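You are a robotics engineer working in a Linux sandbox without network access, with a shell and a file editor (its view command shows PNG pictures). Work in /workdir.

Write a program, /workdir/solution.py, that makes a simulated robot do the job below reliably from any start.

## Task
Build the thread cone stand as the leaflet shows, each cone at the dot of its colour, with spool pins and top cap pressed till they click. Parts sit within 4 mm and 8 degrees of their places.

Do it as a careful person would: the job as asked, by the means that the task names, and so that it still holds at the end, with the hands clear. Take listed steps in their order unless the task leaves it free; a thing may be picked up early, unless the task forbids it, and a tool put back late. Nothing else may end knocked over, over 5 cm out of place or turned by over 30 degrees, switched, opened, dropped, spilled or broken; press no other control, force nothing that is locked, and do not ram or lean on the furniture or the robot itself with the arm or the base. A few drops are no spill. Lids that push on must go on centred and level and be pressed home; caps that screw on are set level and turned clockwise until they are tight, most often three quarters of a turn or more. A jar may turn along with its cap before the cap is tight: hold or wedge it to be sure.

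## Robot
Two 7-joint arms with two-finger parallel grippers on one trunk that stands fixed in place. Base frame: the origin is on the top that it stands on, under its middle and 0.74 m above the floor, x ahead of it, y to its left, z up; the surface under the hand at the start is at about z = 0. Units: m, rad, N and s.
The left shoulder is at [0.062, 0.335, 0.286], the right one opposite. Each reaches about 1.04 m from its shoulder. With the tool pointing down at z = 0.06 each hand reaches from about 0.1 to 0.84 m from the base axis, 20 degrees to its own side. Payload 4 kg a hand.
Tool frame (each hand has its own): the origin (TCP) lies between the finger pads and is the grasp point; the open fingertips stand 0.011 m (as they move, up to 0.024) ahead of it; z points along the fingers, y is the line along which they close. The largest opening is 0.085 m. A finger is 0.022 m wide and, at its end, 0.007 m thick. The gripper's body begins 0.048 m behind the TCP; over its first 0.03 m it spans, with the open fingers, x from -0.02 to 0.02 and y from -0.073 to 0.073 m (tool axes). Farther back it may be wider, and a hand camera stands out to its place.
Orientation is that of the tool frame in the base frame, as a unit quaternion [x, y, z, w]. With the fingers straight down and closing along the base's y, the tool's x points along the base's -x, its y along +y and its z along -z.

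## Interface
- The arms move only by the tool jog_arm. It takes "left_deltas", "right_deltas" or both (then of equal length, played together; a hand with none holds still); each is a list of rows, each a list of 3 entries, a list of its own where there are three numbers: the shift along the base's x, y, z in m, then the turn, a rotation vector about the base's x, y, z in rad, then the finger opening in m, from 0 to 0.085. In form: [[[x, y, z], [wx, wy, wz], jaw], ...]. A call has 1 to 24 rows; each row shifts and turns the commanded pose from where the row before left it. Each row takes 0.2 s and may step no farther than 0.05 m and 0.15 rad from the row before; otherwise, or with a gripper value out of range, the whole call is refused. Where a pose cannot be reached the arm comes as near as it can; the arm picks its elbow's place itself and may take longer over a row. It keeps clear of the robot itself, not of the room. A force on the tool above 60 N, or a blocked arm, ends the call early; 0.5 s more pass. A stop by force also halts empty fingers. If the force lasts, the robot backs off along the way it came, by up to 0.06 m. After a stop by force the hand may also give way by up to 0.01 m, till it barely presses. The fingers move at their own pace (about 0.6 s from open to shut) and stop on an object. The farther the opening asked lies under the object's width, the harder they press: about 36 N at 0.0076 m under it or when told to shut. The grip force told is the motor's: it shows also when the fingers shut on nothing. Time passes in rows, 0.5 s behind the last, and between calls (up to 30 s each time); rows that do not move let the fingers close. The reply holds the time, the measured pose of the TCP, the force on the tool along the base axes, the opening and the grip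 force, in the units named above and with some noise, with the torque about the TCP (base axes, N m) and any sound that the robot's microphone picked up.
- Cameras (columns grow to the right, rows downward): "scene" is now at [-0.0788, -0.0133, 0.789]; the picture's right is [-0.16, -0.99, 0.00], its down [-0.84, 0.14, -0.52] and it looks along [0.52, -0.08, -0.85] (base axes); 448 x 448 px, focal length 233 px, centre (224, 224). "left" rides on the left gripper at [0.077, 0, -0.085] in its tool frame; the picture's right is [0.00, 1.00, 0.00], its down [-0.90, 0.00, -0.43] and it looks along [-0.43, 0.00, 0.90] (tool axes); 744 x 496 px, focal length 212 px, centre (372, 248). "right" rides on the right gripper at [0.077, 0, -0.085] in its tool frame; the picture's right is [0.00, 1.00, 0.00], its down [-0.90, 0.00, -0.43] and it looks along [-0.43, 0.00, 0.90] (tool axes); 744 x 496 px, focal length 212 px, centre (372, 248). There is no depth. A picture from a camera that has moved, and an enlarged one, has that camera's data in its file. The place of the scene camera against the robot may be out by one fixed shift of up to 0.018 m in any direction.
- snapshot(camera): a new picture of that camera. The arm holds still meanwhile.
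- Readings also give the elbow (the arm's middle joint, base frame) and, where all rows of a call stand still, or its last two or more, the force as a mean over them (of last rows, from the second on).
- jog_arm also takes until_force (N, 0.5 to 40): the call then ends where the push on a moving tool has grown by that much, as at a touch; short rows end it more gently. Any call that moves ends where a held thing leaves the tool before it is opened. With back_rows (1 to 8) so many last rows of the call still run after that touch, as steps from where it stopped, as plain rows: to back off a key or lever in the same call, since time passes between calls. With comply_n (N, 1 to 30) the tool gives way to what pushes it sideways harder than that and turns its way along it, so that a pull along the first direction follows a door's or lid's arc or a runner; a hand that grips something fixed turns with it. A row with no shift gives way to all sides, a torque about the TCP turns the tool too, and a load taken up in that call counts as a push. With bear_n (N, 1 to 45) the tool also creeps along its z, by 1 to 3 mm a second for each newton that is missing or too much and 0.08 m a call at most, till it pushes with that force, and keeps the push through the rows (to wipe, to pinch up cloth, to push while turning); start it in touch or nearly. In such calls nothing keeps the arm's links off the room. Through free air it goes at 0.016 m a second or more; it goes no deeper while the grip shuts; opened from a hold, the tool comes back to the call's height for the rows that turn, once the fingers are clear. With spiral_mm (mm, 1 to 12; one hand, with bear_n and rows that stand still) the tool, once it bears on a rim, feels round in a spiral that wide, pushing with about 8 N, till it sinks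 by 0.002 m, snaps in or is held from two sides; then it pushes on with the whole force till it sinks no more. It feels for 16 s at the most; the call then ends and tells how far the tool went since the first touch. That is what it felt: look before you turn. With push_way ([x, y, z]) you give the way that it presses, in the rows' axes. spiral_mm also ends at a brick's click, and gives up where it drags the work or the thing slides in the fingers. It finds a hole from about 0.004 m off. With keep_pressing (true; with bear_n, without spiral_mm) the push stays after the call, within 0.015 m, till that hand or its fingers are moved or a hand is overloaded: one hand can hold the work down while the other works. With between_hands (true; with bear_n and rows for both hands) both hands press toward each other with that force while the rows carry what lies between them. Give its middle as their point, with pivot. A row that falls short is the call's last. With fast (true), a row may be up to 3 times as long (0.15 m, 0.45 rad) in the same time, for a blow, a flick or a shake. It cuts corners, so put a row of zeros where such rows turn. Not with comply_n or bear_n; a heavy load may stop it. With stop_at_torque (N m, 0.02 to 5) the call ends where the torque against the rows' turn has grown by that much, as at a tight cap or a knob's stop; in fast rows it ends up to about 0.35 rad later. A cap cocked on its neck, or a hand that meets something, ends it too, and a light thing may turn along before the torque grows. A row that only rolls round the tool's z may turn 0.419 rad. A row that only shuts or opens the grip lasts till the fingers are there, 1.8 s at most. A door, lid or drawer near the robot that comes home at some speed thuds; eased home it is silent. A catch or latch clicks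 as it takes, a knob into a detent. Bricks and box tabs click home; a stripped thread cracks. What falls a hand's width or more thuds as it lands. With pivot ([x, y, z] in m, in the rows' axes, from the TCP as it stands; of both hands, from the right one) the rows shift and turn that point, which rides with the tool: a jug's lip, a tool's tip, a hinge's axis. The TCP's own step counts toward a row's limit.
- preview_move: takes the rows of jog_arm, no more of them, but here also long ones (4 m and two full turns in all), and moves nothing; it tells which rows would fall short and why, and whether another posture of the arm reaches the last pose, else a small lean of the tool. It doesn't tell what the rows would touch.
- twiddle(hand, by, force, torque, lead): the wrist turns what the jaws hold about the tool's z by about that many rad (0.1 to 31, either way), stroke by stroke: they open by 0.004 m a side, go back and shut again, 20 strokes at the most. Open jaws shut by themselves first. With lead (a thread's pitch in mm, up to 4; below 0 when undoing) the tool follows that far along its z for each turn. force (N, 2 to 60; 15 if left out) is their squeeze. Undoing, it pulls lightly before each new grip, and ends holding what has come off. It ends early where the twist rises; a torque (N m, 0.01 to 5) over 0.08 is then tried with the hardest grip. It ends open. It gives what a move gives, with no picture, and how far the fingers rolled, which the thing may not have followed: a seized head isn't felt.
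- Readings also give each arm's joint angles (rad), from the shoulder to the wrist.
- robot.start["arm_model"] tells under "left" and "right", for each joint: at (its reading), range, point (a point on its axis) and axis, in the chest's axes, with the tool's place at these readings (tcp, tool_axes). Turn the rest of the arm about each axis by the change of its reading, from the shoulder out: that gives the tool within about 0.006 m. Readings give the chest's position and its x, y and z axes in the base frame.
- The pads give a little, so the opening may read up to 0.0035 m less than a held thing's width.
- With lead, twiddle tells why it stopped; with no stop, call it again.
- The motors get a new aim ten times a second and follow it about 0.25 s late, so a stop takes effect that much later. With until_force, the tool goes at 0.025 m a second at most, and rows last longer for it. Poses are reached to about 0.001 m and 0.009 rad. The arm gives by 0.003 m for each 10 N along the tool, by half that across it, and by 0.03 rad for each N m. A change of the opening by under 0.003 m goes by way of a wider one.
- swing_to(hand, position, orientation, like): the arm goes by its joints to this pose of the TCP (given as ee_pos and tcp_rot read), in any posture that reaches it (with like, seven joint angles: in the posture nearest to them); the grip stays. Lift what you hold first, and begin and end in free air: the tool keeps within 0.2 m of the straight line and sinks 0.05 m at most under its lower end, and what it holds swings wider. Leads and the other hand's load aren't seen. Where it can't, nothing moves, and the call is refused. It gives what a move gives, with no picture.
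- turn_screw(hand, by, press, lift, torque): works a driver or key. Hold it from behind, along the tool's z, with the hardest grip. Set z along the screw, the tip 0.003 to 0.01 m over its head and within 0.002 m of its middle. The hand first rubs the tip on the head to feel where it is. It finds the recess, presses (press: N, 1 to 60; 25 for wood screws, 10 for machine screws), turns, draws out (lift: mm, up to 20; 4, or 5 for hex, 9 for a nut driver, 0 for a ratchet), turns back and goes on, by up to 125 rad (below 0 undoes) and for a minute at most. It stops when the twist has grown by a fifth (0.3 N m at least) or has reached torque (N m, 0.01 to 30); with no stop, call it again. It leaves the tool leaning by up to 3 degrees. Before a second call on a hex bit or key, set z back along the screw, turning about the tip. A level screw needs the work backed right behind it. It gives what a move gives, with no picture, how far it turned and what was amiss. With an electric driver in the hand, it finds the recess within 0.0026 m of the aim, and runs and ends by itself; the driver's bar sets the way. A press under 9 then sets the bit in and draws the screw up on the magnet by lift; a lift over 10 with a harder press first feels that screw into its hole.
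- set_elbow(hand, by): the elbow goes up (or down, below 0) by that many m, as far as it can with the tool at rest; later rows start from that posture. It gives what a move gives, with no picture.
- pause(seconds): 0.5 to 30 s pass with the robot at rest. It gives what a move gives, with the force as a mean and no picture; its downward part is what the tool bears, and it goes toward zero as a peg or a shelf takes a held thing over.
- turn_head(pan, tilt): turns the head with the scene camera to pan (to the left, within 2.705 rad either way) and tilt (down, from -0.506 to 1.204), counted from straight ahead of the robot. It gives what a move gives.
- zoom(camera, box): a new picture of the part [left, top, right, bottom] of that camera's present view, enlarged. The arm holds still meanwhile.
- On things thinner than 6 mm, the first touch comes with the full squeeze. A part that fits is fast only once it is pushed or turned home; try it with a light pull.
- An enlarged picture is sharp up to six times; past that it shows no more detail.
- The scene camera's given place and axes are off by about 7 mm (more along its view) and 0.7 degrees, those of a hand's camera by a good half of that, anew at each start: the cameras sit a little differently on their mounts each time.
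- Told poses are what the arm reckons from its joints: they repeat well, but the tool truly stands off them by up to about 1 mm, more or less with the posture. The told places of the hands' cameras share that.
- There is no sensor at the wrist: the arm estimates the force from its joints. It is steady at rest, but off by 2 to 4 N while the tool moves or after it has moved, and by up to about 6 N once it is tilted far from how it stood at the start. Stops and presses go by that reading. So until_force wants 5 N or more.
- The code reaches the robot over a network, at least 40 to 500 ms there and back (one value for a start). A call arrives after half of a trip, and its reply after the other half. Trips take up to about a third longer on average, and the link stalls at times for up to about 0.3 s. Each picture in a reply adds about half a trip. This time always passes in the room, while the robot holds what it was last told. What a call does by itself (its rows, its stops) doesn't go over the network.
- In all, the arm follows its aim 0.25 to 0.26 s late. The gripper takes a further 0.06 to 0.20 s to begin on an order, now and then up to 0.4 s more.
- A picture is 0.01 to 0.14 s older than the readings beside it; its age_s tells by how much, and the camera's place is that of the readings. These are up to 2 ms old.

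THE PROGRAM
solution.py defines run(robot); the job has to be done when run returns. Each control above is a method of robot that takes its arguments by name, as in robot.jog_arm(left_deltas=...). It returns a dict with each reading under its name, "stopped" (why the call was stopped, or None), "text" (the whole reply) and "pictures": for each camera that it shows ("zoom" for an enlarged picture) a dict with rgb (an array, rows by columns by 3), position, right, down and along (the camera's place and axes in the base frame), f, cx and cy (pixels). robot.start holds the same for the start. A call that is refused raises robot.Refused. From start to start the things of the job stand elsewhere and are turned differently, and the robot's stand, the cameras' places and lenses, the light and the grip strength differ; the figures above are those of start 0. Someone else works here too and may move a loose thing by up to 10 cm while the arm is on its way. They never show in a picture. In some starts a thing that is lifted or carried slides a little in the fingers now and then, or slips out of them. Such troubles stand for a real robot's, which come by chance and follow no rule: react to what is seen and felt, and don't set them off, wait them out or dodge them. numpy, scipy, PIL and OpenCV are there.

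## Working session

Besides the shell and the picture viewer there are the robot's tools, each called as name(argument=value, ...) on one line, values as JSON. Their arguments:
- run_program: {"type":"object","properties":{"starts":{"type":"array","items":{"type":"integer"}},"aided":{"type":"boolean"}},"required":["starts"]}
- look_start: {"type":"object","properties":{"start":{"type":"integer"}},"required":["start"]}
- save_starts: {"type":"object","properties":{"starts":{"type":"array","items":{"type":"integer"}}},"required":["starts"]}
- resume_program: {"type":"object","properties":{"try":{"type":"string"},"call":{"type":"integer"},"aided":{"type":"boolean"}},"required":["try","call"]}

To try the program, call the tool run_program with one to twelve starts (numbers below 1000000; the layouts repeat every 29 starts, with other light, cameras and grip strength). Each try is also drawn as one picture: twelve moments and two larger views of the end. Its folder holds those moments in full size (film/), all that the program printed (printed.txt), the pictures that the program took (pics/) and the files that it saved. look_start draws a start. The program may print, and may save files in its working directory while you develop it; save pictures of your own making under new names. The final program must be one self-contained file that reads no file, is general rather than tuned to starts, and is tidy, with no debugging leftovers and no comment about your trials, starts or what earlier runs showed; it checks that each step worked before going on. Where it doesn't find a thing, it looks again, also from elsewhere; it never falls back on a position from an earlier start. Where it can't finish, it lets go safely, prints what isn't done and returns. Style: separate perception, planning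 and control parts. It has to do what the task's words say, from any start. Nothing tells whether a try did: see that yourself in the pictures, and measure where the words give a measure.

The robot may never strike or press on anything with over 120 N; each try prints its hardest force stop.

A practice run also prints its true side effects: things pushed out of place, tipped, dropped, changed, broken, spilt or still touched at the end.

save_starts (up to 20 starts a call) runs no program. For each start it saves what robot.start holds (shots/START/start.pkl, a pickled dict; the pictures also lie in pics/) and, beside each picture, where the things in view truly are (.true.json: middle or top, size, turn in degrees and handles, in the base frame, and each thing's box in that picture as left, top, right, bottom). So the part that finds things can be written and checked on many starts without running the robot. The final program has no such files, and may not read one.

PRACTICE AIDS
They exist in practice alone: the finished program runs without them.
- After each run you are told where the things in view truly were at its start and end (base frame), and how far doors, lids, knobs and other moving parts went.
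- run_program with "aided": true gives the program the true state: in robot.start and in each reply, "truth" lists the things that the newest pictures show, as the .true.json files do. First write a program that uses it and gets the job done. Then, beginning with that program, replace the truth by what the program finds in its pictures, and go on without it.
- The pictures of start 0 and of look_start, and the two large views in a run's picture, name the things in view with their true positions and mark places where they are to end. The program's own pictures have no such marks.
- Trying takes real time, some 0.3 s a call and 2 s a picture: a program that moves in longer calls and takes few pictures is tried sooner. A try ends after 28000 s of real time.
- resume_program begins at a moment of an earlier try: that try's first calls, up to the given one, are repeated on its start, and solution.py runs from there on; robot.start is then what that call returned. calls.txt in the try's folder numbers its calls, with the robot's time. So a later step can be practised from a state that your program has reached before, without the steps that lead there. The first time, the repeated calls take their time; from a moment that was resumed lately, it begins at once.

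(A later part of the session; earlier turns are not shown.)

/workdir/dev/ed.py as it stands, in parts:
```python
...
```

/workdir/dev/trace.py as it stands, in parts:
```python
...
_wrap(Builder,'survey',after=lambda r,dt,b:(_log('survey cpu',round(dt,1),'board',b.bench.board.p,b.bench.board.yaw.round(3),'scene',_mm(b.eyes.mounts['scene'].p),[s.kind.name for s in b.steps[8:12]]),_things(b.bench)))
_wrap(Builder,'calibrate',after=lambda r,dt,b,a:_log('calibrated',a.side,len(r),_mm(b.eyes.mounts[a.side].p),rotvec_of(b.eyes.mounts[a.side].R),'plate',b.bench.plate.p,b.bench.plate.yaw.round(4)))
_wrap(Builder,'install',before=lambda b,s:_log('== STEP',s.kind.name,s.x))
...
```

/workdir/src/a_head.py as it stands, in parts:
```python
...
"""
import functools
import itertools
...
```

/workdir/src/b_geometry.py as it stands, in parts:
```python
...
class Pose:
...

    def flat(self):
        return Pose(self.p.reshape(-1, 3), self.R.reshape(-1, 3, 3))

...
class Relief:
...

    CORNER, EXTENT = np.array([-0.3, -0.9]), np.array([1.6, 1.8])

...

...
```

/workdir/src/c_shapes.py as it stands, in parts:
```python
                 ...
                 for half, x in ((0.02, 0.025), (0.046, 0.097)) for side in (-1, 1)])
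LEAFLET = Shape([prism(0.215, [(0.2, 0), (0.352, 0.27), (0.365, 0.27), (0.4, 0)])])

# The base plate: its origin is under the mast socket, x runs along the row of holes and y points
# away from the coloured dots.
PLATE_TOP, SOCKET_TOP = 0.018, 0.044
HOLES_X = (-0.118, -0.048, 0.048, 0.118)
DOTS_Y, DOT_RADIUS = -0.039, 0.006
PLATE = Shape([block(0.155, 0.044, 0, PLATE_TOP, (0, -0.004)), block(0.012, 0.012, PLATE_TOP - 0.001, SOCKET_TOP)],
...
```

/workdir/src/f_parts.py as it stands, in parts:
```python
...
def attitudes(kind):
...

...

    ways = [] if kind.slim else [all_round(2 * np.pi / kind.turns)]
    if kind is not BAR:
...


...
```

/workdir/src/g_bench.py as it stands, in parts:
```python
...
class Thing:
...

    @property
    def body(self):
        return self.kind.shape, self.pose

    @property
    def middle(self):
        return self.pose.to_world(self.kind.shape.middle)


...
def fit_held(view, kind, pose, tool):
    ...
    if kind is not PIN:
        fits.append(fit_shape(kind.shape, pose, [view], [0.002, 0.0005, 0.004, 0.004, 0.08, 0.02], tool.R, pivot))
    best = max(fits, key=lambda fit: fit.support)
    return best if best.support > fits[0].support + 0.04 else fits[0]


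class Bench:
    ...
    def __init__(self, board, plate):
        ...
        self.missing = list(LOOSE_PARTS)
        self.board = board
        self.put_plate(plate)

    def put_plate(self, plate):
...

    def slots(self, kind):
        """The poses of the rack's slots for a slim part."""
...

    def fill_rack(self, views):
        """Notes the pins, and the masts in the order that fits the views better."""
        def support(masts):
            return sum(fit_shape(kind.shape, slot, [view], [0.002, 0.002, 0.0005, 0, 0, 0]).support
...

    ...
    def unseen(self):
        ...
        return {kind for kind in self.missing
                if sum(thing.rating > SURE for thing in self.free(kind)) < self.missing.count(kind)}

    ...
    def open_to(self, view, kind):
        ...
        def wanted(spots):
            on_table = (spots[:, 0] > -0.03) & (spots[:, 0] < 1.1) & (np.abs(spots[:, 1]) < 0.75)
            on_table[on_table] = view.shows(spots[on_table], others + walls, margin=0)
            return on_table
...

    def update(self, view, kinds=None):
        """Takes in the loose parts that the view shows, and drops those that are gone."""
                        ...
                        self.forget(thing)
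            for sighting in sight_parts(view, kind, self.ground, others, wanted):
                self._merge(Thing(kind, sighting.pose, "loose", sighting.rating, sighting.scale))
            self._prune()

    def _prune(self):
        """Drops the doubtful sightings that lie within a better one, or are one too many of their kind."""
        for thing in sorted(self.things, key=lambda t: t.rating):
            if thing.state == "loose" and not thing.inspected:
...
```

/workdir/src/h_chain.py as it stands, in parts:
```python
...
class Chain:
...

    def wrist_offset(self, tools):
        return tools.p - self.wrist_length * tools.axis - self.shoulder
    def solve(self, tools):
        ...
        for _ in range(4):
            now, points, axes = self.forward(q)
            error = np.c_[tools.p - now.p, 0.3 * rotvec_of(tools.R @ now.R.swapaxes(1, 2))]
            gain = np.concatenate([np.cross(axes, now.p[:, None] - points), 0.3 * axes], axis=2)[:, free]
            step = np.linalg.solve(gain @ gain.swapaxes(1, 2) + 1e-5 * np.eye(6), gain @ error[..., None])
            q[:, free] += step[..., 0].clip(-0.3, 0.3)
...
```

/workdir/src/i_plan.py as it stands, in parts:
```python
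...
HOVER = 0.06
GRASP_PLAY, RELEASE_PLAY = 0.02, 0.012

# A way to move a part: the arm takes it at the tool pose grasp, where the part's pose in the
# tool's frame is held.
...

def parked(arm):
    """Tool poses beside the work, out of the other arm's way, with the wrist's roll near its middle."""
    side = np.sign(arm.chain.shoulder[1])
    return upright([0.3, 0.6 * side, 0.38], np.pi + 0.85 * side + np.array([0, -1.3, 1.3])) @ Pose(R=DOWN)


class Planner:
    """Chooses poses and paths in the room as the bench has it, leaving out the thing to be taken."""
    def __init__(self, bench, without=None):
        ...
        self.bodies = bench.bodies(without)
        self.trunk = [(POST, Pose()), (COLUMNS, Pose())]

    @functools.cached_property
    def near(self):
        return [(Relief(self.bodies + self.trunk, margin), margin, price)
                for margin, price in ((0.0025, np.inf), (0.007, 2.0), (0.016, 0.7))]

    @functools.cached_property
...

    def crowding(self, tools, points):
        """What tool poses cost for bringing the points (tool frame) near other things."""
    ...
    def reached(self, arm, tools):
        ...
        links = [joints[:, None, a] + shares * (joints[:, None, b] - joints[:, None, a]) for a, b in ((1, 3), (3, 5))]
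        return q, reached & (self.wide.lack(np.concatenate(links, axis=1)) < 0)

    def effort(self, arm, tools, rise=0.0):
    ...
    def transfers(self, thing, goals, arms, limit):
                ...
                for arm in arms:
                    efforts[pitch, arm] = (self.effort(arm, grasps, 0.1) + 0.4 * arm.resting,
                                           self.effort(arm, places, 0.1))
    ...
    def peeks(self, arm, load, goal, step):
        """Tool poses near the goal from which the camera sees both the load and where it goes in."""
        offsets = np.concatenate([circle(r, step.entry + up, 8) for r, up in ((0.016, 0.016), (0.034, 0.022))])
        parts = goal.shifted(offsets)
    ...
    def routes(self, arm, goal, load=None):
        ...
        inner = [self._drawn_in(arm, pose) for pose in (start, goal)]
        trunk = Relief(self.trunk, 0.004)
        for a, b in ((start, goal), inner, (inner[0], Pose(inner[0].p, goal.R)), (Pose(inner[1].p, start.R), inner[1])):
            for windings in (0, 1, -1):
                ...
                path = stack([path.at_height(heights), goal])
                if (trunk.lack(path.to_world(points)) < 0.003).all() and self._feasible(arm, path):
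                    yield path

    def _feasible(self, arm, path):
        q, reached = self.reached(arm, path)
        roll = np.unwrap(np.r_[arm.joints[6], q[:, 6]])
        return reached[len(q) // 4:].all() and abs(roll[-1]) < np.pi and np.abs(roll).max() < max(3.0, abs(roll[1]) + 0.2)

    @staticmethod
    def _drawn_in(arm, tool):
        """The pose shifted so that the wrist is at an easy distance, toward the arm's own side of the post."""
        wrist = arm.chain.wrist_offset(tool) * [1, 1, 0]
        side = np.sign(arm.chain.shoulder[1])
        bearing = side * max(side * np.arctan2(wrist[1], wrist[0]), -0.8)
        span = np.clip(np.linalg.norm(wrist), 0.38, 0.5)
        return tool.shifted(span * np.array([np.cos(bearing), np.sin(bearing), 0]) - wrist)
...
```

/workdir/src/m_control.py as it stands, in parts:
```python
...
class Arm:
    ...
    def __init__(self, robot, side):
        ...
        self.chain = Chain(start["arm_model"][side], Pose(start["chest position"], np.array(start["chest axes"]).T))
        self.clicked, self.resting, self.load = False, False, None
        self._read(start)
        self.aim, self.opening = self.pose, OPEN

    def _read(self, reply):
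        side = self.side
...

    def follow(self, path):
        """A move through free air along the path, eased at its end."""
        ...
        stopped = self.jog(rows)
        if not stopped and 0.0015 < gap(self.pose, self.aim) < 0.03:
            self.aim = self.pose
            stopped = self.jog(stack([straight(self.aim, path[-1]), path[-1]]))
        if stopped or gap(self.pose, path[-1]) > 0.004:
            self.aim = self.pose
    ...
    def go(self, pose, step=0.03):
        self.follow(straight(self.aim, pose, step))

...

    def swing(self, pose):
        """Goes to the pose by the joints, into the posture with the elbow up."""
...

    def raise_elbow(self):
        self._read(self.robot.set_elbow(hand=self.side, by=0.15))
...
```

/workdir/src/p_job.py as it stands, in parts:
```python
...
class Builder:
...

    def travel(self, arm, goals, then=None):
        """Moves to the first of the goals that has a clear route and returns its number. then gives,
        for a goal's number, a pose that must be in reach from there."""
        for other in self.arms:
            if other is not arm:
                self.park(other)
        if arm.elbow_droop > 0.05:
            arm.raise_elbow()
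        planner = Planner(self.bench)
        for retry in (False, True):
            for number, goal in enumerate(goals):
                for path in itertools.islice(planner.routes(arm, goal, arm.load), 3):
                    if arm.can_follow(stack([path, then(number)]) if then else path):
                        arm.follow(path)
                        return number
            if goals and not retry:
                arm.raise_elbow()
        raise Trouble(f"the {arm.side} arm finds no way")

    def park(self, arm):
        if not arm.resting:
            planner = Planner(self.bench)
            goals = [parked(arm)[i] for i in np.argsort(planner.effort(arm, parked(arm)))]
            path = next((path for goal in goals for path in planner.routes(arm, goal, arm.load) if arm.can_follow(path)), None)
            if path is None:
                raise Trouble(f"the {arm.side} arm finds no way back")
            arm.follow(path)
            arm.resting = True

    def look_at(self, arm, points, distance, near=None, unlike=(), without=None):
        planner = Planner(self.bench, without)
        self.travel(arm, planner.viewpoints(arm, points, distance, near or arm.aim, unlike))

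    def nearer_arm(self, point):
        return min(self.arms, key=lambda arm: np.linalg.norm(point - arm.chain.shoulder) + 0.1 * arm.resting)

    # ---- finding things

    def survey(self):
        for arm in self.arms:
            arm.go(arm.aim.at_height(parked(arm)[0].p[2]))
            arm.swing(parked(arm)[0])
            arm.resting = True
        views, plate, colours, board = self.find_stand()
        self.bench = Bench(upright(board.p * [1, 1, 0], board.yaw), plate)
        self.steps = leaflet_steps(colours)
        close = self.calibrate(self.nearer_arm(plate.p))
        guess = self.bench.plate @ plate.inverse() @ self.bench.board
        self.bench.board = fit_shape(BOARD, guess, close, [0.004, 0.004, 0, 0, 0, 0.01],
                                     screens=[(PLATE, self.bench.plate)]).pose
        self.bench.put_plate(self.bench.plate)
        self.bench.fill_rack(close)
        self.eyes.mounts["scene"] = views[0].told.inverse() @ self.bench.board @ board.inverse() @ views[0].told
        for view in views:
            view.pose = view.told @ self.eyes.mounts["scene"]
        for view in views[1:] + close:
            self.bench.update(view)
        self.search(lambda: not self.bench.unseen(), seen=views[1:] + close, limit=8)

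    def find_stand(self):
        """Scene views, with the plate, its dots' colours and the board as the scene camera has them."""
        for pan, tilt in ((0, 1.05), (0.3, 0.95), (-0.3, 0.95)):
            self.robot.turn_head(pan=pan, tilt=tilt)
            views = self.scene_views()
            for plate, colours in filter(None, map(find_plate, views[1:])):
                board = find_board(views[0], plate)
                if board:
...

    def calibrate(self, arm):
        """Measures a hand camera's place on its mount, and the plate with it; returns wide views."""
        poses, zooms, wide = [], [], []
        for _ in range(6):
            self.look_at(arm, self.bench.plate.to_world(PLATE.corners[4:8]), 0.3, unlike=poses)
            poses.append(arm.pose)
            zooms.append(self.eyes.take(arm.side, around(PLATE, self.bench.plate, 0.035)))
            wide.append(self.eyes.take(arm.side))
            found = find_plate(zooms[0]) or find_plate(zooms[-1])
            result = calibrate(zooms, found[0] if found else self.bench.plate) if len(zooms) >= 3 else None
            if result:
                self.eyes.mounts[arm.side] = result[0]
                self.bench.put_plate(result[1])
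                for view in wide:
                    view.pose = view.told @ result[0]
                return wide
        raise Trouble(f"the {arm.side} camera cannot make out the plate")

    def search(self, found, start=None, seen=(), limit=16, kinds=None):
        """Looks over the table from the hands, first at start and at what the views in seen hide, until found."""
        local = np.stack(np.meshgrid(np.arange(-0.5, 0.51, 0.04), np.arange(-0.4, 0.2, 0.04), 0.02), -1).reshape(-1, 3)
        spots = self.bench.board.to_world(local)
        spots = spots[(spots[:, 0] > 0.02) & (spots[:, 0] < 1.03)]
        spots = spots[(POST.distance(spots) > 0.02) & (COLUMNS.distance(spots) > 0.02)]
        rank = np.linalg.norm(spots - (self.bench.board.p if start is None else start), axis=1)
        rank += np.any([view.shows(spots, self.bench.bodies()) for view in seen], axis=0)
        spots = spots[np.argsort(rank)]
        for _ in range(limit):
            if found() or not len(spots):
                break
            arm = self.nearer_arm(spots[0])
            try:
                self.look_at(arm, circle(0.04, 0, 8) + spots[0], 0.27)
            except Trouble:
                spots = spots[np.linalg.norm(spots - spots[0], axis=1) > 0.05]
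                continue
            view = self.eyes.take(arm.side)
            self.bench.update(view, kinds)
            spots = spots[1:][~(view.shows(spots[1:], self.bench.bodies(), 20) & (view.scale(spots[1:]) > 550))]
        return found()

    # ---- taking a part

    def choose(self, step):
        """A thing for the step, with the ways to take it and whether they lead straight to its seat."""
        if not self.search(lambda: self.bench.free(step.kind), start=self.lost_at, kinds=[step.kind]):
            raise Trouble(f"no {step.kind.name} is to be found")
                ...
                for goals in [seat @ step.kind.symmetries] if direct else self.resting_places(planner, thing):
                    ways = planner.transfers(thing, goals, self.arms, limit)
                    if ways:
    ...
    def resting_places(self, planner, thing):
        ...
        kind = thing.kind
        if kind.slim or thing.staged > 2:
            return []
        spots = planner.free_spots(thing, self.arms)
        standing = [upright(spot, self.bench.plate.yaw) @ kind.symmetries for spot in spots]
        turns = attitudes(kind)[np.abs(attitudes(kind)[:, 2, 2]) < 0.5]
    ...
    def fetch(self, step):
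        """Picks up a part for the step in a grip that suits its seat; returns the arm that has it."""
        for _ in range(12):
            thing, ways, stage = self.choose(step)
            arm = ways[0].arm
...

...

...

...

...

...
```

View /workdir/m1.png

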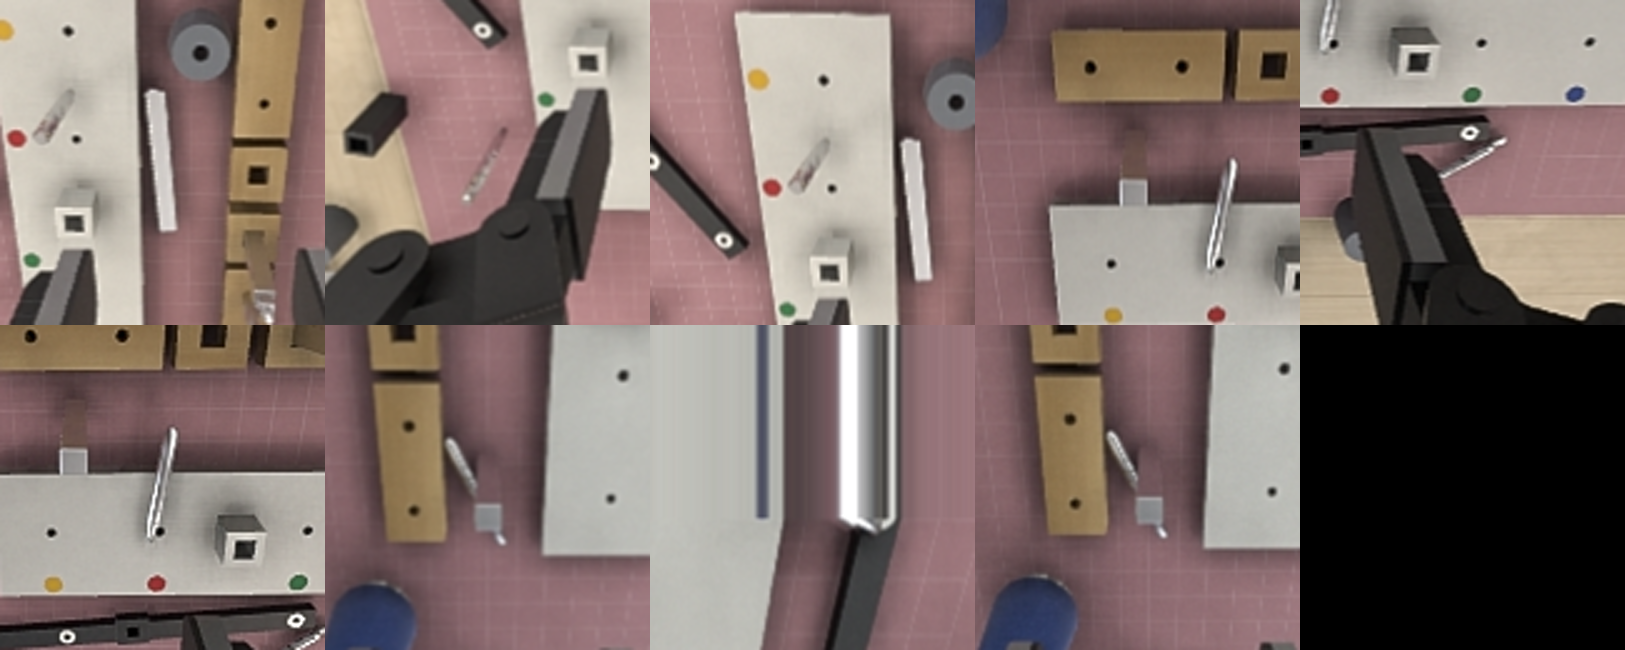

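```bash
cd /workdir/dev && python3 - <<'EOF'
from ed import *
# ---------- shapes
sub('src/c_shapes.py','''LEAFLET = Shape([prism(0.215, [(0.2, 0), (0.352, 0.27), (0.365, 0.27), (0.4, 0)])])
''','''LEAFLET = Shape([prism(0.215, [(0.2, 0), (0.352, 0.27), (0.365, 0.27), (0.4, 0)])])

# The table round the board, and the wall that it stands against.
TABLE_LOW, TABLE_HIGH = np.array([-0.7, -0.45]), np.array([0.57, 0.4])
WALL_Y = 0.425
WALL = Shape([block(1.3, 0.2, 0, 1.4, (0, WALL_Y + 0.2))])
''')
sub('src/b_geometry.py','CORNER, EXTENT = np.array([-0.3, -0.9]), np.array([1.6, 1.8])','CORNER, EXTENT = np.array([-0.3, -1.0]), np.array([1.6, 2.0])')
# ---------- chain
sub('src/h_chain.py','''    def wrist_offset(self, tools):''','''    def track(self, joints, tools):
        """The postures that the arm takes along a path: it moves its joints as little as it can."""
        q, postures = joints[None].copy(), []
        for i in range(len(tools.p)):
            for _ in range(2):
                error, gain, _ = self._linearised(q, tools[i:i + 1])
                q = q + (np.linalg.pinv(gain[0].T, 1e-3) @ error[0]).clip(-0.4, 0.4)
            postures.append(q[0])
        return np.array(postures)

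    def _linearised(self, q, tools):
        """The tool's errors at the postures, what each joint does to them, and the joints' points."""
        now, points, axes = self.forward(q)
        error = np.c_[tools.p - now.p, 0.3 * rotvec_of(tools.R @ now.R.swapaxes(1, 2))]
        return error, np.concatenate([np.cross(axes, now.p[:, None] - points), 0.3 * axes], axis=2), points

    def wrist_offset(self, tools):''')
between('src/h_chain.py','''            now, points, axes = self.forward(q)
            error = np.c_[tools.p - now.p, 0.3 * rotvec_of(tools.R @ now.R.swapaxes(1, 2))]
            gain =''','''            step = np''','''            error, gain, points = self._linearised(q, tools)
            gain = gain[:, free]
''')
# ---------- planner
between('src/i_plan.py','def parked(arm):','class Planner:','''def parked(arm):
    """Tool poses high above the work and out of the other arm's way, the farthest aside first."""
    bearings = np.sign(arm.chain.shoulder[1] * arm.chain.axes[0, 2]) * np.array([0.6, 0.1, -0.4])
    return arm.chain.forward(np.array([[bearing, 0.3, 0, 0.8, 0, 0.75, 0] for bearing in bearings]))[0]


''')
sub('src/i_plan.py','''        self.trunk = [(POST, Pose()), (COLUMNS, Pose())]
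''','''        self.trunk = [(POST, Pose()), (COLUMNS, Pose())]
        self.wall = [(WALL, bench.board)]
''')
sub('src/i_plan.py','Relief(self.bodies + self.trunk, margin), margin, price)','Relief(self.bodies + self.trunk + self.wall, margin), margin, price)')
sub('src/i_plan.py','''        return q, reached & (self.wide.lack(np.concatenate(links, axis=1)) < 0)
''','''        reached &= self.bench.wall_gap(joints[:, 3:]).min(axis=1) > ELBOW_ROOM
        reached &= (np.abs(q[:, 6]) < 2.2) | (not arm.hemmed_in)
        return q, reached & (self.wide.lack(np.concatenate(links, axis=1)) < 0)
''')
sub('src/i_plan.py','GRASP_PLAY, RELEASE_PLAY = 0.02, 0.012\n','GRASP_PLAY, RELEASE_PLAY = 0.02, 0.012\nELBOW_ROOM = 0.085\n')
sub('src/i_plan.py','self.effort(arm, grasps, 0.1) + 0.4 * arm.resting,','self.effort(arm, grasps, 0.1) + 0.4 * arm.resting + 2 * arm.hemmed_in,')
sub('src/i_plan.py','((0.016, 0.016), (0.034, 0.022))','((0.016, 0.022), (0.034, 0.026))')
sub('src/i_plan.py','''        trunk = Relief(self.trunk, 0.004)
''','')
sub('src/i_plan.py','''                if (trunk.lack(path.to_world(points)) < 0.003).all() and self._feasible(arm, path):
                    yield path
''','''                world = path.to_world(points)
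                clear = (self.own.lack(world) < 0.003).all() and self.bench.wall_gap(world).min() > 0.03
                if clear and self._feasible(arm, path):
                    yield path
''')
sub('src/i_plan.py','''    def crowding(self, tools, points):''','''    @functools.cached_property
    def own(self):
        return Relief(self.trunk, 0.004)

    def crowding(self, tools, points):''')
between('src/i_plan.py','    def _feasible(self, arm, path):','    @staticmethod','''    def _feasible(self, arm, path):
        """Whether the arm can follow the path; it may begin at a pose that would not be chosen."""
        q, reached = self.reached(arm, path)
        roll = np.unwrap(np.r_[arm.joints[6], q[:, 6]])
        in_range = abs(roll[-1]) < np.pi and np.abs(roll).max() < max(3.0, abs(roll[1]) + 0.2)
        return in_range and reached[min(reached.argmax(), len(q) // 3):].all()

''')
sub('src/i_plan.py','''        bearing = side * max(side * np.arctan2(wrist[1], wrist[0]), -0.8)
''','''        bearing = side * np.clip(side * np.arctan2(wrist[1], wrist[0]), -0.8, -0.45 if arm.hemmed_in else np.pi)
''')
# ---------- control
sub('src/m_control.py','''        self.clicked, self.resting, self.load = False, False, None
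''','''        self.clicked, self.resting, self.load = False, False, None
        self.wall_gap = lambda points: np.full(points.shape[:-1], np.inf)
''')
sub('src/m_control.py','''    def _read(self, reply):''','''    @property
    def hemmed_in(self):
        """Whether the elbow could swing into the wall."""
        return bool(self.wall_gap(self.chain.shoulder) < 0.45)

    def _read(self, reply):''')
between('src/m_control.py','    def follow(self, path):','        if not stopped and 0.0015','''    def rows_along(self, path):
        stops = stack([self.aim, path])
        legs = [straight(stops[i], stops[i + 1], 0.045) for i in range(len(path.p)) if gap(stops[i], stops[i + 1]) > 1e-6]
        return stack(legs + [path[-1]])

    def steady_rows(self, rows):
        """How many of the rows can be run before the elbow strays from its highest place."""
        q = self.chain.track(self.joints, rows)
        elbows = self.chain.forward(q)[1][:, 3]
        off = np.linalg.norm(elbows - self.chain.solve(rows)[2][:, 3], axis=1)
        cramped = (self.wall_gap(elbows) < ELBOW_ROOM + 0.025) | self.hemmed_in & (np.abs(q[:, 6]) > 2.3)
        strays = (off > 0.15) | (off > 0.015) & cramped
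        return strays.argmax() if strays.any() else len(q)

    def follow(self, path):
        """A long move through free air, with halts to raise the elbow where it would stray."""
        rows = self.rows_along(path)
        for _ in range(8):
            count = self.steady_rows(rows)
            if count >= len(rows.p) - 1:
                break
            if count:
                self.run(rows[:count])
                rows = rows[count:]
            self.raise_elbow()
            if self.steady_rows(rows[:1]) == 0:
                self.run(rows[:1])
                rows = rows[1:]
        self.run(rows)

    def run(self, rows):
        """Runs the rows and makes sure that the tool arrives."""
        stopped = self.jog(rows)
''')
sub('src/m_control.py','straight(self.aim, path[-1]), path[-1]]))','straight(self.aim, rows[-1]), rows[-1]]))')
sub('src/m_control.py','gap(self.pose, path[-1]) > 0.004','gap(self.pose, rows[-1]) > 0.004')
sub('src/m_control.py','self.follow(straight(self.aim, pose, step))','self.run(self.rows_along(straight(self.aim, pose, step)))')
between('src/m_control.py','    def swing(self, pose):','    def raise_elbow','')
# ---------- bench
sub('src/g_bench.py','''        self.board = board
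        self.put_plate(plate)
''','''        self.lost_at = None
        self.board = board
        self.put_plate(plate)
''')
sub('src/g_bench.py','''    def slots(self, kind):''','''    def wall_gap(self, points):
        return WALL_Y - self.board.to_local(points)[..., 1]

    def on_table(self, points):
        local = self.board.to_local(points)[..., :2]
        return ((local > TABLE_LOW) & (local < TABLE_HIGH)).all(axis=-1) & (points[..., 0] > -0.03)

    def slots(self, kind):''')
sub('src/g_bench.py','''            on_table = (spots[:, 0] > -0.03) & (spots[:, 0] < 1.1) & (np.abs(spots[:, 1]) < 0.75)
''','''            on_table = self.on_table(spots)
''')
between('src/g_bench.py','    def update(self, view, kinds=None):','            for sighting in sight_parts','''    def update(self, view, kinds=()):
        """Drops the loose parts that are gone from the view, and looks in it for those of the given
        kinds and for all that are not known well."""
        for thing in [t for t in self.things if t.state == "loose" and not t.kind.slim]:
            corners, screens = thing.pose.to_world(thing.kind.shape.corners), self.bodies(thing)[1:]
            if view.scale(thing.middle) * thing.kind.width > 13 and view.shows(corners, screens).mean() > 0.8:
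                if match_colour(view, thing.kind, thing.pose, 0.012)[0] < 0.15:
                    self.forget(thing)
                    self.lost_at = thing.middle if thing.rating > SURE else self.lost_at
        for kind in sorted(set(kinds) | self.unseen(), key=lambda k: (-k.shape.radius, k.name)):
            wanted, others = self.open_to(view, kind)
''')
sub('src/g_bench.py','''            self._prune()

''','''            self._prune()
        if not self.unseen():
            self.lost_at = None

''')
sub('src/g_bench.py','''sum(thing.rating > SURE for thing in self.free(kind))''','''sum(t.rating > SURE or t.inspected for t in self.free(kind))''')
sub('src/g_bench.py','''        fits.append(fit_shape(kind.shape, pose, [view], [0.002, 0.0005, 0.004, 0.004, 0.08, 0.02], tool.R, pivot))
    best = max(fits, key=lambda fit: fit.support)
    return best if best.support > fits[0].support + 0.04 else fits[0]
''','''        fits += [fit_shape(kind.shape, start, [view], [0.002, 0.0005, 0.004, 0.004, 0.08, 0.02], tool.R, pivot)
                 for start in (pose, pose.shifted(0.01 * down))]

    def merit(fit):
        turned, slid = angle_of(fit.pose.R @ pose.R.T) > 0.035, np.linalg.norm(fit.pose.p - pose.p) > 0.003
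        return fit.support - 0.05 * turned - 0.04 * slid + 0.02 * (fit is fits[0])

    return max(fits, key=merit)
''')
sub('src/f_parts.py','ways = [] if kind.slim else [all_round(2 * np.pi / kind.turns)]','ways = [all_round(2 * np.pi / kind.turns)]')
# ---------- job
between('src/p_job.py','    def travel(self','    # ---- finding things','''    def travel(self, arm, goals, then=None):
        """Moves to the first of the goals that has a clear route and returns its number. then gives,
        for a goal's number, a pose that must be in reach from there."""
        for other in self.arms:
            if other is not arm:
                self.park(other)
        return self.move(arm, goals, then)

    def move(self, arm, goals, then=None):
        planner = Planner(self.bench)
        for retry in (False, True):
            for number, goal in enumerate(goals):
                for path in itertools.islice(planner.routes(arm, goal, arm.load), 3):
                    if arm.can_follow(stack([path, then(number)]) if then else path):
                        arm.follow(path)
                        return number
            if goals and not retry:
                arm.raise_elbow()
        raise Trouble(f"the {arm.side} arm finds no way")

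    def park(self, arm):
        if not arm.resting:
            self.move(arm, list(parked(arm)))
            arm.resting = True

    def look_at(self, arm, points, distance, near=None, unlike=(), without=None):
        planner = Planner(self.bench, without)
        self.travel(arm, planner.viewpoints(arm, points, distance, near or arm.aim, unlike))

    def by_nearness(self, point, arms):
        def remoteness(arm):
            return np.linalg.norm(point - arm.chain.shoulder) + 0.1 * arm.resting + 0.25 * arm.hemmed_in

        return sorted(arms, key=remoteness)

    @property
    def sighted_arms(self):
        """The arms whose cameras have been measured."""
        return [arm for arm in self.arms if arm.side in self.eyes.mounts]

''')
between('src/p_job.py','    def survey(self):','    def find_stand','''    def survey(self):
        """Finds the board, the plate and the parts, and measures the cameras on the way."""
        for arm in self.arms:
            arm.go(Pose(arm.aim.p, rot(Z * np.sign(arm.joints[6])) @ arm.aim.R).at_height(0.46), 0.04)
        views, plate, colours, board = self.find_stand()
        self.bench = bench = Bench(upright(board.p * [1, 1, 0], board.yaw), plate)
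        self.steps = leaflet_steps(colours)
        for arm in self.arms:
            arm.wall_gap = bench.wall_gap
        plates, close = [], []
        for arm in self.by_nearness(plate.p, self.arms)[::-1]:
            try:
                found, wide = self.calibrate(arm)
                plates, close = plates + [found], close + wide
            except Trouble as trouble:
                print(f"Trouble: {trouble}.")
        if not plates:
            raise Trouble("neither hand camera makes out the plate")
        bench.put_plate(upright(np.mean([found.p for found in plates], axis=0), plates[-1].yaw))
        bench.measure_board(bench.plate @ plate.inverse() @ bench.board, close)
        self.eyes.mounts["scene"] = views[0].told.inverse() @ bench.board @ board.inverse() @ views[0].told
        for view in views:
            view.pose = view.told @ self.eyes.mounts["scene"]
        for view in close + views[1:]:
            bench.update(view, bench.missing if view in close[::2] else ())
        self.search(lambda: not bench.unseen(), seen=views[1:] + close, limit=8)

''')
between('src/p_job.py','    def calibrate(self, arm):','    # ---- taking a part','''    def calibrate(self, arm):
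        """Measures a hand camera's place on its mount; returns the plate's pose and some wide views."""
        poses, zooms, wide = [], [], []
        for _ in range(6):
            self.look_at(arm, self.bench.plate.to_world(PLATE.corners[4:8]), 0.3, unlike=poses)
            poses.append(arm.pose)
            zooms.append(self.eyes.take(arm.side, around(PLATE, self.bench.plate, 0.035)))
            wide.append(self.eyes.take(arm.side))
            if len(zooms) >= 3:
                found = find_plate(zooms[0]) or find_plate(zooms[-1])
                result = calibrate(zooms, found[0] if found else self.bench.plate)
                if result:
                    self.eyes.mounts[arm.side] = result[0]
                    for view in wide:
                        view.pose = view.told @ result[0]
                    return result[1], wide
        raise Trouble(f"the {arm.side} camera cannot make out the plate")

    def search(self, found, seen=(), limit=16):
        """Looks over the table from the hands until found: first where something went missing and at
        what the views in seen hide."""
        bench = self.bench
        local = np.stack(np.meshgrid(np.arange(-0.52, 0.55, 0.04), np.arange(-0.42, 0.35, 0.04), 0.02), -1).reshape(-1, 3)
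        spots = bench.board.to_world(local)
        spots = spots[bench.on_table(spots) & (LEAFLET.distance(local) > 0.01)]
        spots = spots[(POST.distance(spots) > 0.02) & (COLUMNS.distance(spots) > 0.02)]
        rank = np.linalg.norm(spots - (bench.board.p if bench.lost_at is None else bench.lost_at), axis=1)
        rank += np.any([view.shows(spots, bench.bodies()) & (view.scale(spots) > 450) for view in seen], axis=0)
        spots = spots[np.argsort(rank)]
        for _ in range(limit):
            if found() or not len(spots):
                break
            view = self.view_of(circle(0.04, 0, 8) + spots[0], 0.27)
            if view:
                bench.update(view)
                spots = spots[1:][~(view.shows(spots[1:], bench.bodies(), 20) & (view.scale(spots[1:]) > 550))]
            else:
                spots = spots[np.linalg.norm(spots - spots[0], axis=1) > 0.07]
        return found()

    def view_of(self, points, distance, unlike=()):
        """A wide view of the points from whichever hand gets there, or None."""
        for arm in self.by_nearness(points.mean(axis=0), self.sighted_arms):
            goals = Planner(self.bench).viewpoints(arm, points, distance, arm.aim, unlike)
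            if goals:
                with contextlib.suppress(Trouble):
                    self.travel(arm, goals)
                    return self.eyes.take(arm.side)
        return None

''')
sub('src/a_head.py','import functools','import contextlib\nimport functools')
sub('src/b_geometry.py','''    def flat(self):''','''    def __iter__(self):
        return (self[i] for i in range(len(self.p)))

    def flat(self):''')
sub('src/g_bench.py','''    def fill_rack(self, views):
        """Notes the pins, and the masts in the order that fits the views better."""
''','''    def measure_board(self, guess, views):
        """Fits the board, and notes the pins and masts in its rack, these in the order that fits better."""
        starts = [upright(guess.p, yaw) for yaw in (guess.yaw, self.plate.yaw)]
        self.board = max((fit_shape(BOARD, start, views, [0.004, 0.004, 0, 0, 0, 0.008], screens=[(PLATE, self.plate)])
                          for start in starts), key=lambda fit: fit.support).pose
        self.put_plate(self.plate)

''')
sub('src/p_job.py','lambda: self.bench.free(step.kind), start=self.lost_at, kinds=[step.kind])','lambda: self.bench.free(step.kind))')
sub('src/p_job.py','planner.transfers(thing, goals, self.arms, limit)','planner.transfers(thing, goals, self.sighted_arms, limit)')
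sub('src/p_job.py','''        if kind.slim or thing.staged > 2:
            return []
        spots = planner.free_spots(thing, self.arms)
''','''        if thing.staged > 2:
            return []
        spots = planner.free_spots(thing, [arm for arm in self.sighted_arms if not arm.hemmed_in] or self.arms)
''')
between('src/p_job.py','        for _ in range(12):\n            thing, ways','            elif self.take(','''        for _ in range(12):
            if self.bench.lost_at is not None:
                self.search(lambda: not self.bench.unseen(), limit=4)
                self.bench.lost_at = None
            thing, ways, stage = self.choose(step)
            arm = ways[0].arm
            if not thing.inspected:
                self.inspect(arm, thing, hovering(ways[0].grasp))
''')
sub('src/p_job.py','self.bench.update(self.eyes.take(arm.side), self.bench.missing + [thing.kind])','self.bench.update(self.eyes.take(arm.side), [thing.kind])')
sub('src/p_job.py','''        view = self.eyes.take(arm.side, around(*thing.body, 0.012))
        fit = refit(view, thing, self.bench.bodies(thing))
''','''        if not self.still_clear(arm, thing, way.grasp):
            return False
        view = self.eyes.take(arm.side, around(*thing.body, 0.012))
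        fit = refit(view, thing, self.bench.bodies(thing))
''')
sub('src/p_job.py','''    def set_down(self, arm, goals, staged):''','''    def still_clear(self, arm, thing, grasp):
        """Looks round from above a grasp; returns whether nothing has been moved into the hand's way."""
        self.bench.update(self.eyes.take(arm.side))
        if thing not in self.bench.things or self.bench.lost_at is not None:
            return False
        return np.isfinite(Planner(self.bench, thing).crowding(grasp.flat(), hand_points(millimetres(arm.opening)))[0])

    def set_down(self, arm, goals, staged):''')
sub('src/p_job.py','[0.0018, 0.0018, 0, 0.004, 0.004, 0.006]','[0.002, 0.002, 0, 0.003, 0.003, 0.006]')
between('src/p_job.py','    def slide_in(self',None,'''    def slide_in(self, arm, step, goal):
        """Lowers the load onto its seat, feeling round the mouth if it stands on the rim; returns
        whether it is home."""
        for offset in np.r_[[np.zeros(3)], circle(0.0015, 0, 5)]:
            tool = goal.shifted(offset) @ arm.load.held.inverse()
            arm.go(tool.shifted((step.entry + 0.005) * Z))
            arm.feel(tool.shifted(-0.004 * Z), 6, 0.002 + 0.04 * step.entry)
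            if self.press_home(arm, tool) if step.clicks else self.settle(arm, tool, goal):
                return True
            arm.go(arm.aim.at_height(max(arm.aim.p[2], tool.p[2] + step.entry) + 0.005))
        return False

    def press_home(self, arm, tool):
        """Presses the load down until it clicks; returns whether it did."""
        arm.clicked = False
        if not arm.feel(tool.shifted(-0.015 * Z), 24, 0.0015) and not arm.clicked:
            arm.feel(tool.shifted(-0.026 * Z), 14, 0.001)
        return arm.clicked

    def settle(self, arm, tool, goal):
        """Pushes lightly where the load has stopped short; returns whether it has come to its seat."""
        if arm.pose.p[2] - tool.p[2] > 0.0025:
            arm.feel(tool.shifted(-0.006 * Z), 11, 0.002)
        if arm.pose.p[2] - tool.p[2] > 0.003:
            self.measure_load(arm)
        return (arm.pose @ arm.load.held).p[2] - goal.p[2] < 0.004

    def confirm(self, arm, step, goal):
        """Checks that the released part is on its seat, from elsewhere too if need be, and notes it."""
        shape, tried = step.kind.shape, [arm.pose]
        for again in (True, True, False):
            view = self.eyes.take(arm.side, around(shape, goal, 0.012))
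            fit = fit_shape(shape, goal, [view], [0.0015, 0.0015, 0.001, 0.008, 0.008, 0], screens=self.bench.bodies())
            if fit.support > 0.3:
                self.bench.note_seated(step, Pose(fit.pose.p, goal.R).at_height(goal.p[2]))
                return
            if again:
                self.bench.things.append(Thing(step.kind, goal, "seated"))
                try:
                    self.look_at(arm, goal.to_world(shape.corners), 0.22, unlike=tried, without=self.bench.things[-1])
                finally:
                    self.bench.things.pop()
                tried.append(arm.pose)
        self.bench.lost_at = goal.p
        raise Trouble(f"the {step.kind.name} is not on its seat")

    def install(self, step):
        arm = next((arm for arm in self.arms if arm.load), None) or self.fetch(step)
        goal = self.sight_in(arm, step)
        if not self.slide_in(arm, step, goal):
            raise Trouble(f"the {step.kind.name} did not go in")
        arm.release()
        arm.go(hovering(arm.aim))
        self.confirm(arm, step, goal)

    # ---- the whole job

    def recover(self):
        """Finds out after a trouble whether the hands still hold their loads."""
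        for arm in self.arms:
            if arm.load:
                load, arm.load = arm.load, None
                arm.grip(0)
                if arm.width > 0.4 * load.width:
                    arm.load = load
                else:
                    self.bench.lost_at = arm.pose.p * [1, 1, 0]
                    arm.grip(load.width + GRASP_PLAY)

    def carry_out(self, step):
        for attempts_left in reversed(range(5)):
            try:
                return self.install(step)
            except Trouble as trouble:
                self.recover()
                if not attempts_left:
                    raise
                print(f"Trouble: {trouble}.")

    def review(self):
        """Looks the finished stand over from two sides, and takes off the list what is out of place."""
        outer = {step: thing for step, thing in self.bench.seated.items() if step.kind not in (PIN, HOLDER, LOWER_MAST)}
        points, doubtful, poses = np.array([thing.middle for thing in outer.values()]), set(outer), []
        arm = self.by_nearness(self.bench.plate.p, self.sighted_arms)[0]
        for _ in range(3):
            with contextlib.suppress(Trouble):
                self.look_at(arm, points, 0.3, unlike=poses)
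            poses.append(arm.pose)
            view = self.eyes.take(arm.side, np.r_[points + 0.06 * Z, points - 0.06 * Z])
            doubtful -= {step for step in doubtful if refit(view, outer[step], self.bench.bodies(outer[step])).support > 0.3}
            if not doubtful:
                break
        for step in doubtful:
            del self.bench.seated[step]

    def build(self):
        self.survey()
        for step in self.steps:
            self.carry_out(step)
        self.review()

    def finish(self):
        """Sets down what the hands hold, takes them clear and tells what is not done."""
        for arm in self.arms if self.bench else []:
            with contextlib.suppress(Trouble):
                if arm.load:
                    thing = Thing(arm.load.kind, arm.pose @ arm.load.held)
                    self.set_down(arm, stack(self.resting_places(Planner(self.bench), thing)), 0)
            with contextlib.suppress(Trouble):
                self.park(arm)
        undone = [step.kind.name for step in self.steps if step not in self.bench.seated] if self.bench else ["all parts"]
        print("Not in place: " + ", ".join(undone) + "." if undone else "The stand is built.")


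def run(robot):
    builder = Builder(robot)
    try:
        builder.build()
    except Trouble as trouble:
        print(f"Stopped: {trouble}.")
    builder.finish()
''')
between('src/p_job.py','    def measure_load(self, arm, view):','        fit = fit_held(','''    def measure_load(self, arm, view=None):
        """Fits the load's pose in the fingers; returns whether it was made out."""
        view = view or self.eyes.take(arm.side, around(arm.load.kind.shape, arm.pose @ arm.load.held, 0.02))
''')
sub('src/p_job.py','self.measure_load(arm, self.eyes.take(arm.side, around(load.kind.shape, arm.pose @ load.held, 0.02)))','self.measure_load(arm)')
sub('dev/trace.py',"_log('calibrated',a.side,len(r),_mm(b.eyes.mounts[a.side].p),rotvec_of(b.eyes.mounts[a.side].R),'plate',b.bench.plate.p,b.bench.plate.yaw.round(4))","_log('calibrated',a.side,len(r[1]),_mm(b.eyes.mounts[a.side].p),rotvec_of(b.eyes.mounts[a.side].R),'plate',r[0].p,r[0].yaw.round(4))")
EOF
cat > t9.py <<'EOF'
from lib import *
from cols import truth
for s in range(20):
    d=pickle.load(open(f'/workdir/shots/{s}/start.pkl','rb'))
    class R: start=d
    out=[]
    for side in('left','right'):
        arm=Arm(R,side); rows=arm.rows_along(straight(arm.aim,Pose(arm.aim.p,rot(Z*np.sign(arm.joints[6]))@arm.aim.R).at_height(0.46),0.04))
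        q=arm.chain.track(arm.joints,rows); e=arm.chain.forward(np.r_[[arm.joints],q])[1][:,3]
        out.append(f'{side} elbow y {e[0,1]:.3f} maxout {np.abs(e[:,1]).max()-abs(e[0,1]):.3f} end {e[-1,1]:.3f} q4 {q[-1,3]:.2f} q6 {q[-1,5]:.2f} q7 {q[-1,6]:.1f} ok {arm.chain.solve(rows[-1:])[1][0]}')
    print(s,*out)
print(parked(arm).p,parked(arm).axis)
EOF
timeout 100 python3 t9.py
```

```text
0 left elbow y 0.244 maxout 0.000 end 0.217 q4 0.36 q6 1.99 q7 1.6 ok False right elbow y -0.209 maxout 0.012 end -0.220 q4 0.92 q6 2.01 q7 -3.7 ok True
1 left elbow y 0.537 maxout 0.000 end 0.444 q4 1.17 q6 1.85 q7 1.8 ok True right elbow y -0.340 maxout 0.008 end -0.346 q4 1.01 q6 1.86 q7 3.4 ok True
2 left elbow y 0.279 maxout 0.000 end 0.209 q4 0.25 q6 2.15 q7 1.6 ok False right elbow y -0.210 maxout 0.000 end -0.210 q4 1.06 q6 2.00 q7 -3.5 ok True
3 left elbow y 0.335 maxout 0.000 end 0.307 q4 0.97 q6 1.85 q7 1.5 ok True right elbow y -0.400 maxout 0.021 end -0.422 q4 1.17 q6 1.88 q7 3.4 ok True
4 left elbow y 0.334 maxout 0.000 end 0.328 q4 1.20 q6 1.79 q7 1.8 ok True right elbow y -0.344 maxout 0.008 end -0.351 q4 1.03 q6 1.86 q7 3.4 ok True
5 left elbow y 0.328 maxout 0.000 end 0.308 q4 1.02 q6 1.83 q7 1.6 ok True right elbow y -0.472 maxout 0.008 end -0.474 q4 1.07 q6 2.01 q7 3.4 ok True
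6 left elbow y 0.406 maxout 0.000 end 0.366 q4 1.13 q6 1.82 q7 1.5 ok True right elbow y -0.385 maxout 0.014 end -0.399 q4 1.13 q6 1.87 q7 3.4 ok True
7 left elbow y 0.461 maxout 0.000 end 0.395 q4 0.89 q6 1.91 q7 1.7 ok True right elbow y -0.433 maxout 0.003 end -0.413 q4 0.90 q6 2.01 q7 3.4 ok True
8 left elbow y 0.233 maxout 0.000 end 0.170 q4 -0.01 q6 2.27 q7 1.6 ok False right elbow y -0.294 maxout 0.000 end -0.290 q4 0.99 q6 1.92 q7 -3.5 ok True
9 left elbow y 0.310 maxout 0.000 end 0.285 q4 0.91 q6 1.87 q7 1.5 ok True right elbow y -0.434 maxout 0.006 end -0.430 q4 1.00 q6 1.94 q7 3.5 ok True
10 left elbow y 0.396 maxout 0.000 end 0.364 q4 1.00 q6 1.85 q7 1.8 ok True right elbow y -0.328 maxout 0.011 end -0.334 q4 0.97 q6 1.88 q7 3.4 ok True
11 left elbow y 0.358 maxout 0.000 end 0.311 q4 0.74 q6 1.94 q7 1.7 ok True right elbow y -0.522 maxout 0.002 end -0.496 q4 1.10 q6 2.08 q7 3.3 ok True
12 left elbow y 0.300 maxout 0.000 end 0.275 q4 0.89 q6 1.87 q7 1.5 ok True right elbow y -0.481 maxout 0.009 end -0.484 q4 1.09 q6 2.01 q7 3.4 ok True
13 left elbow y 0.457 maxout 0.000 end 0.405 q4 1.09 q6 1.84 q7 1.8 ok True right elbow y -0.258 maxout 0.005 end -0.260 q4 1.01 q6 1.83 q7 3.4 ok True
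14 left elbow y 0.312 maxout 0.000 end 0.304 q4 1.17 q6 1.79 q7 1.5 ok True right elbow y -0.467 maxout 0.002 end -0.449 q4 0.98 q6 2.04 q7 3.4 ok True
15 left elbow y 0.315 maxout 0.000 end 0.294 q4 0.99 q6 1.84 q7 1.6 ok True right elbow y -0.418 maxout 0.019 end -0.437 q4 1.18 q6 1.91 q7 3.3 ok True
16 left elbow y 0.350 maxout 0.000 end 0.326 q4 1.05 q6 1.83 q7 1.6 ok True right elbow y -0.332 maxout 0.008 end -0.336 q4 0.97 q6 1.88 q7 3.4 ok True
17 left elbow y 0.410 maxout 0.000 end 0.372 q4 1.18 q6 1.81 q7 1.6 ok True right elbow y -0.336 maxout 0.008 end -0.341 q4 0.99 q6 1.87 q7 3.4 ok True
18 left elbow y 0.443 maxout 0.000 end 0.388 q4 1.16 q6 1.83 q7 1.5 ok True right elbow y -0.418 maxout 0.020 end -0.437 q4 1.18 q6 1.91 q7 3.3 ok True
19 left elbow y 0.345 maxout 0.000 end 0.331 q4 1.14 q6 1.80 q7 1.7 ok True right elbow y -0.439 maxout 0.005 end -0.433 q4 0.97 q6 1.99 q7 3.5 ok True
[[ 0.6399 -0.7256  0.7452]
 [ 0.7586 -0.3991  0.7452]
 [ 0.7062 -0.0557  0.7452]] [[ 0.7931 -0.5431 -0.2756]
 [ 0.9564 -0.0964 -0.2756]
 [ 0.8855  0.3739 -0.2756]]
```

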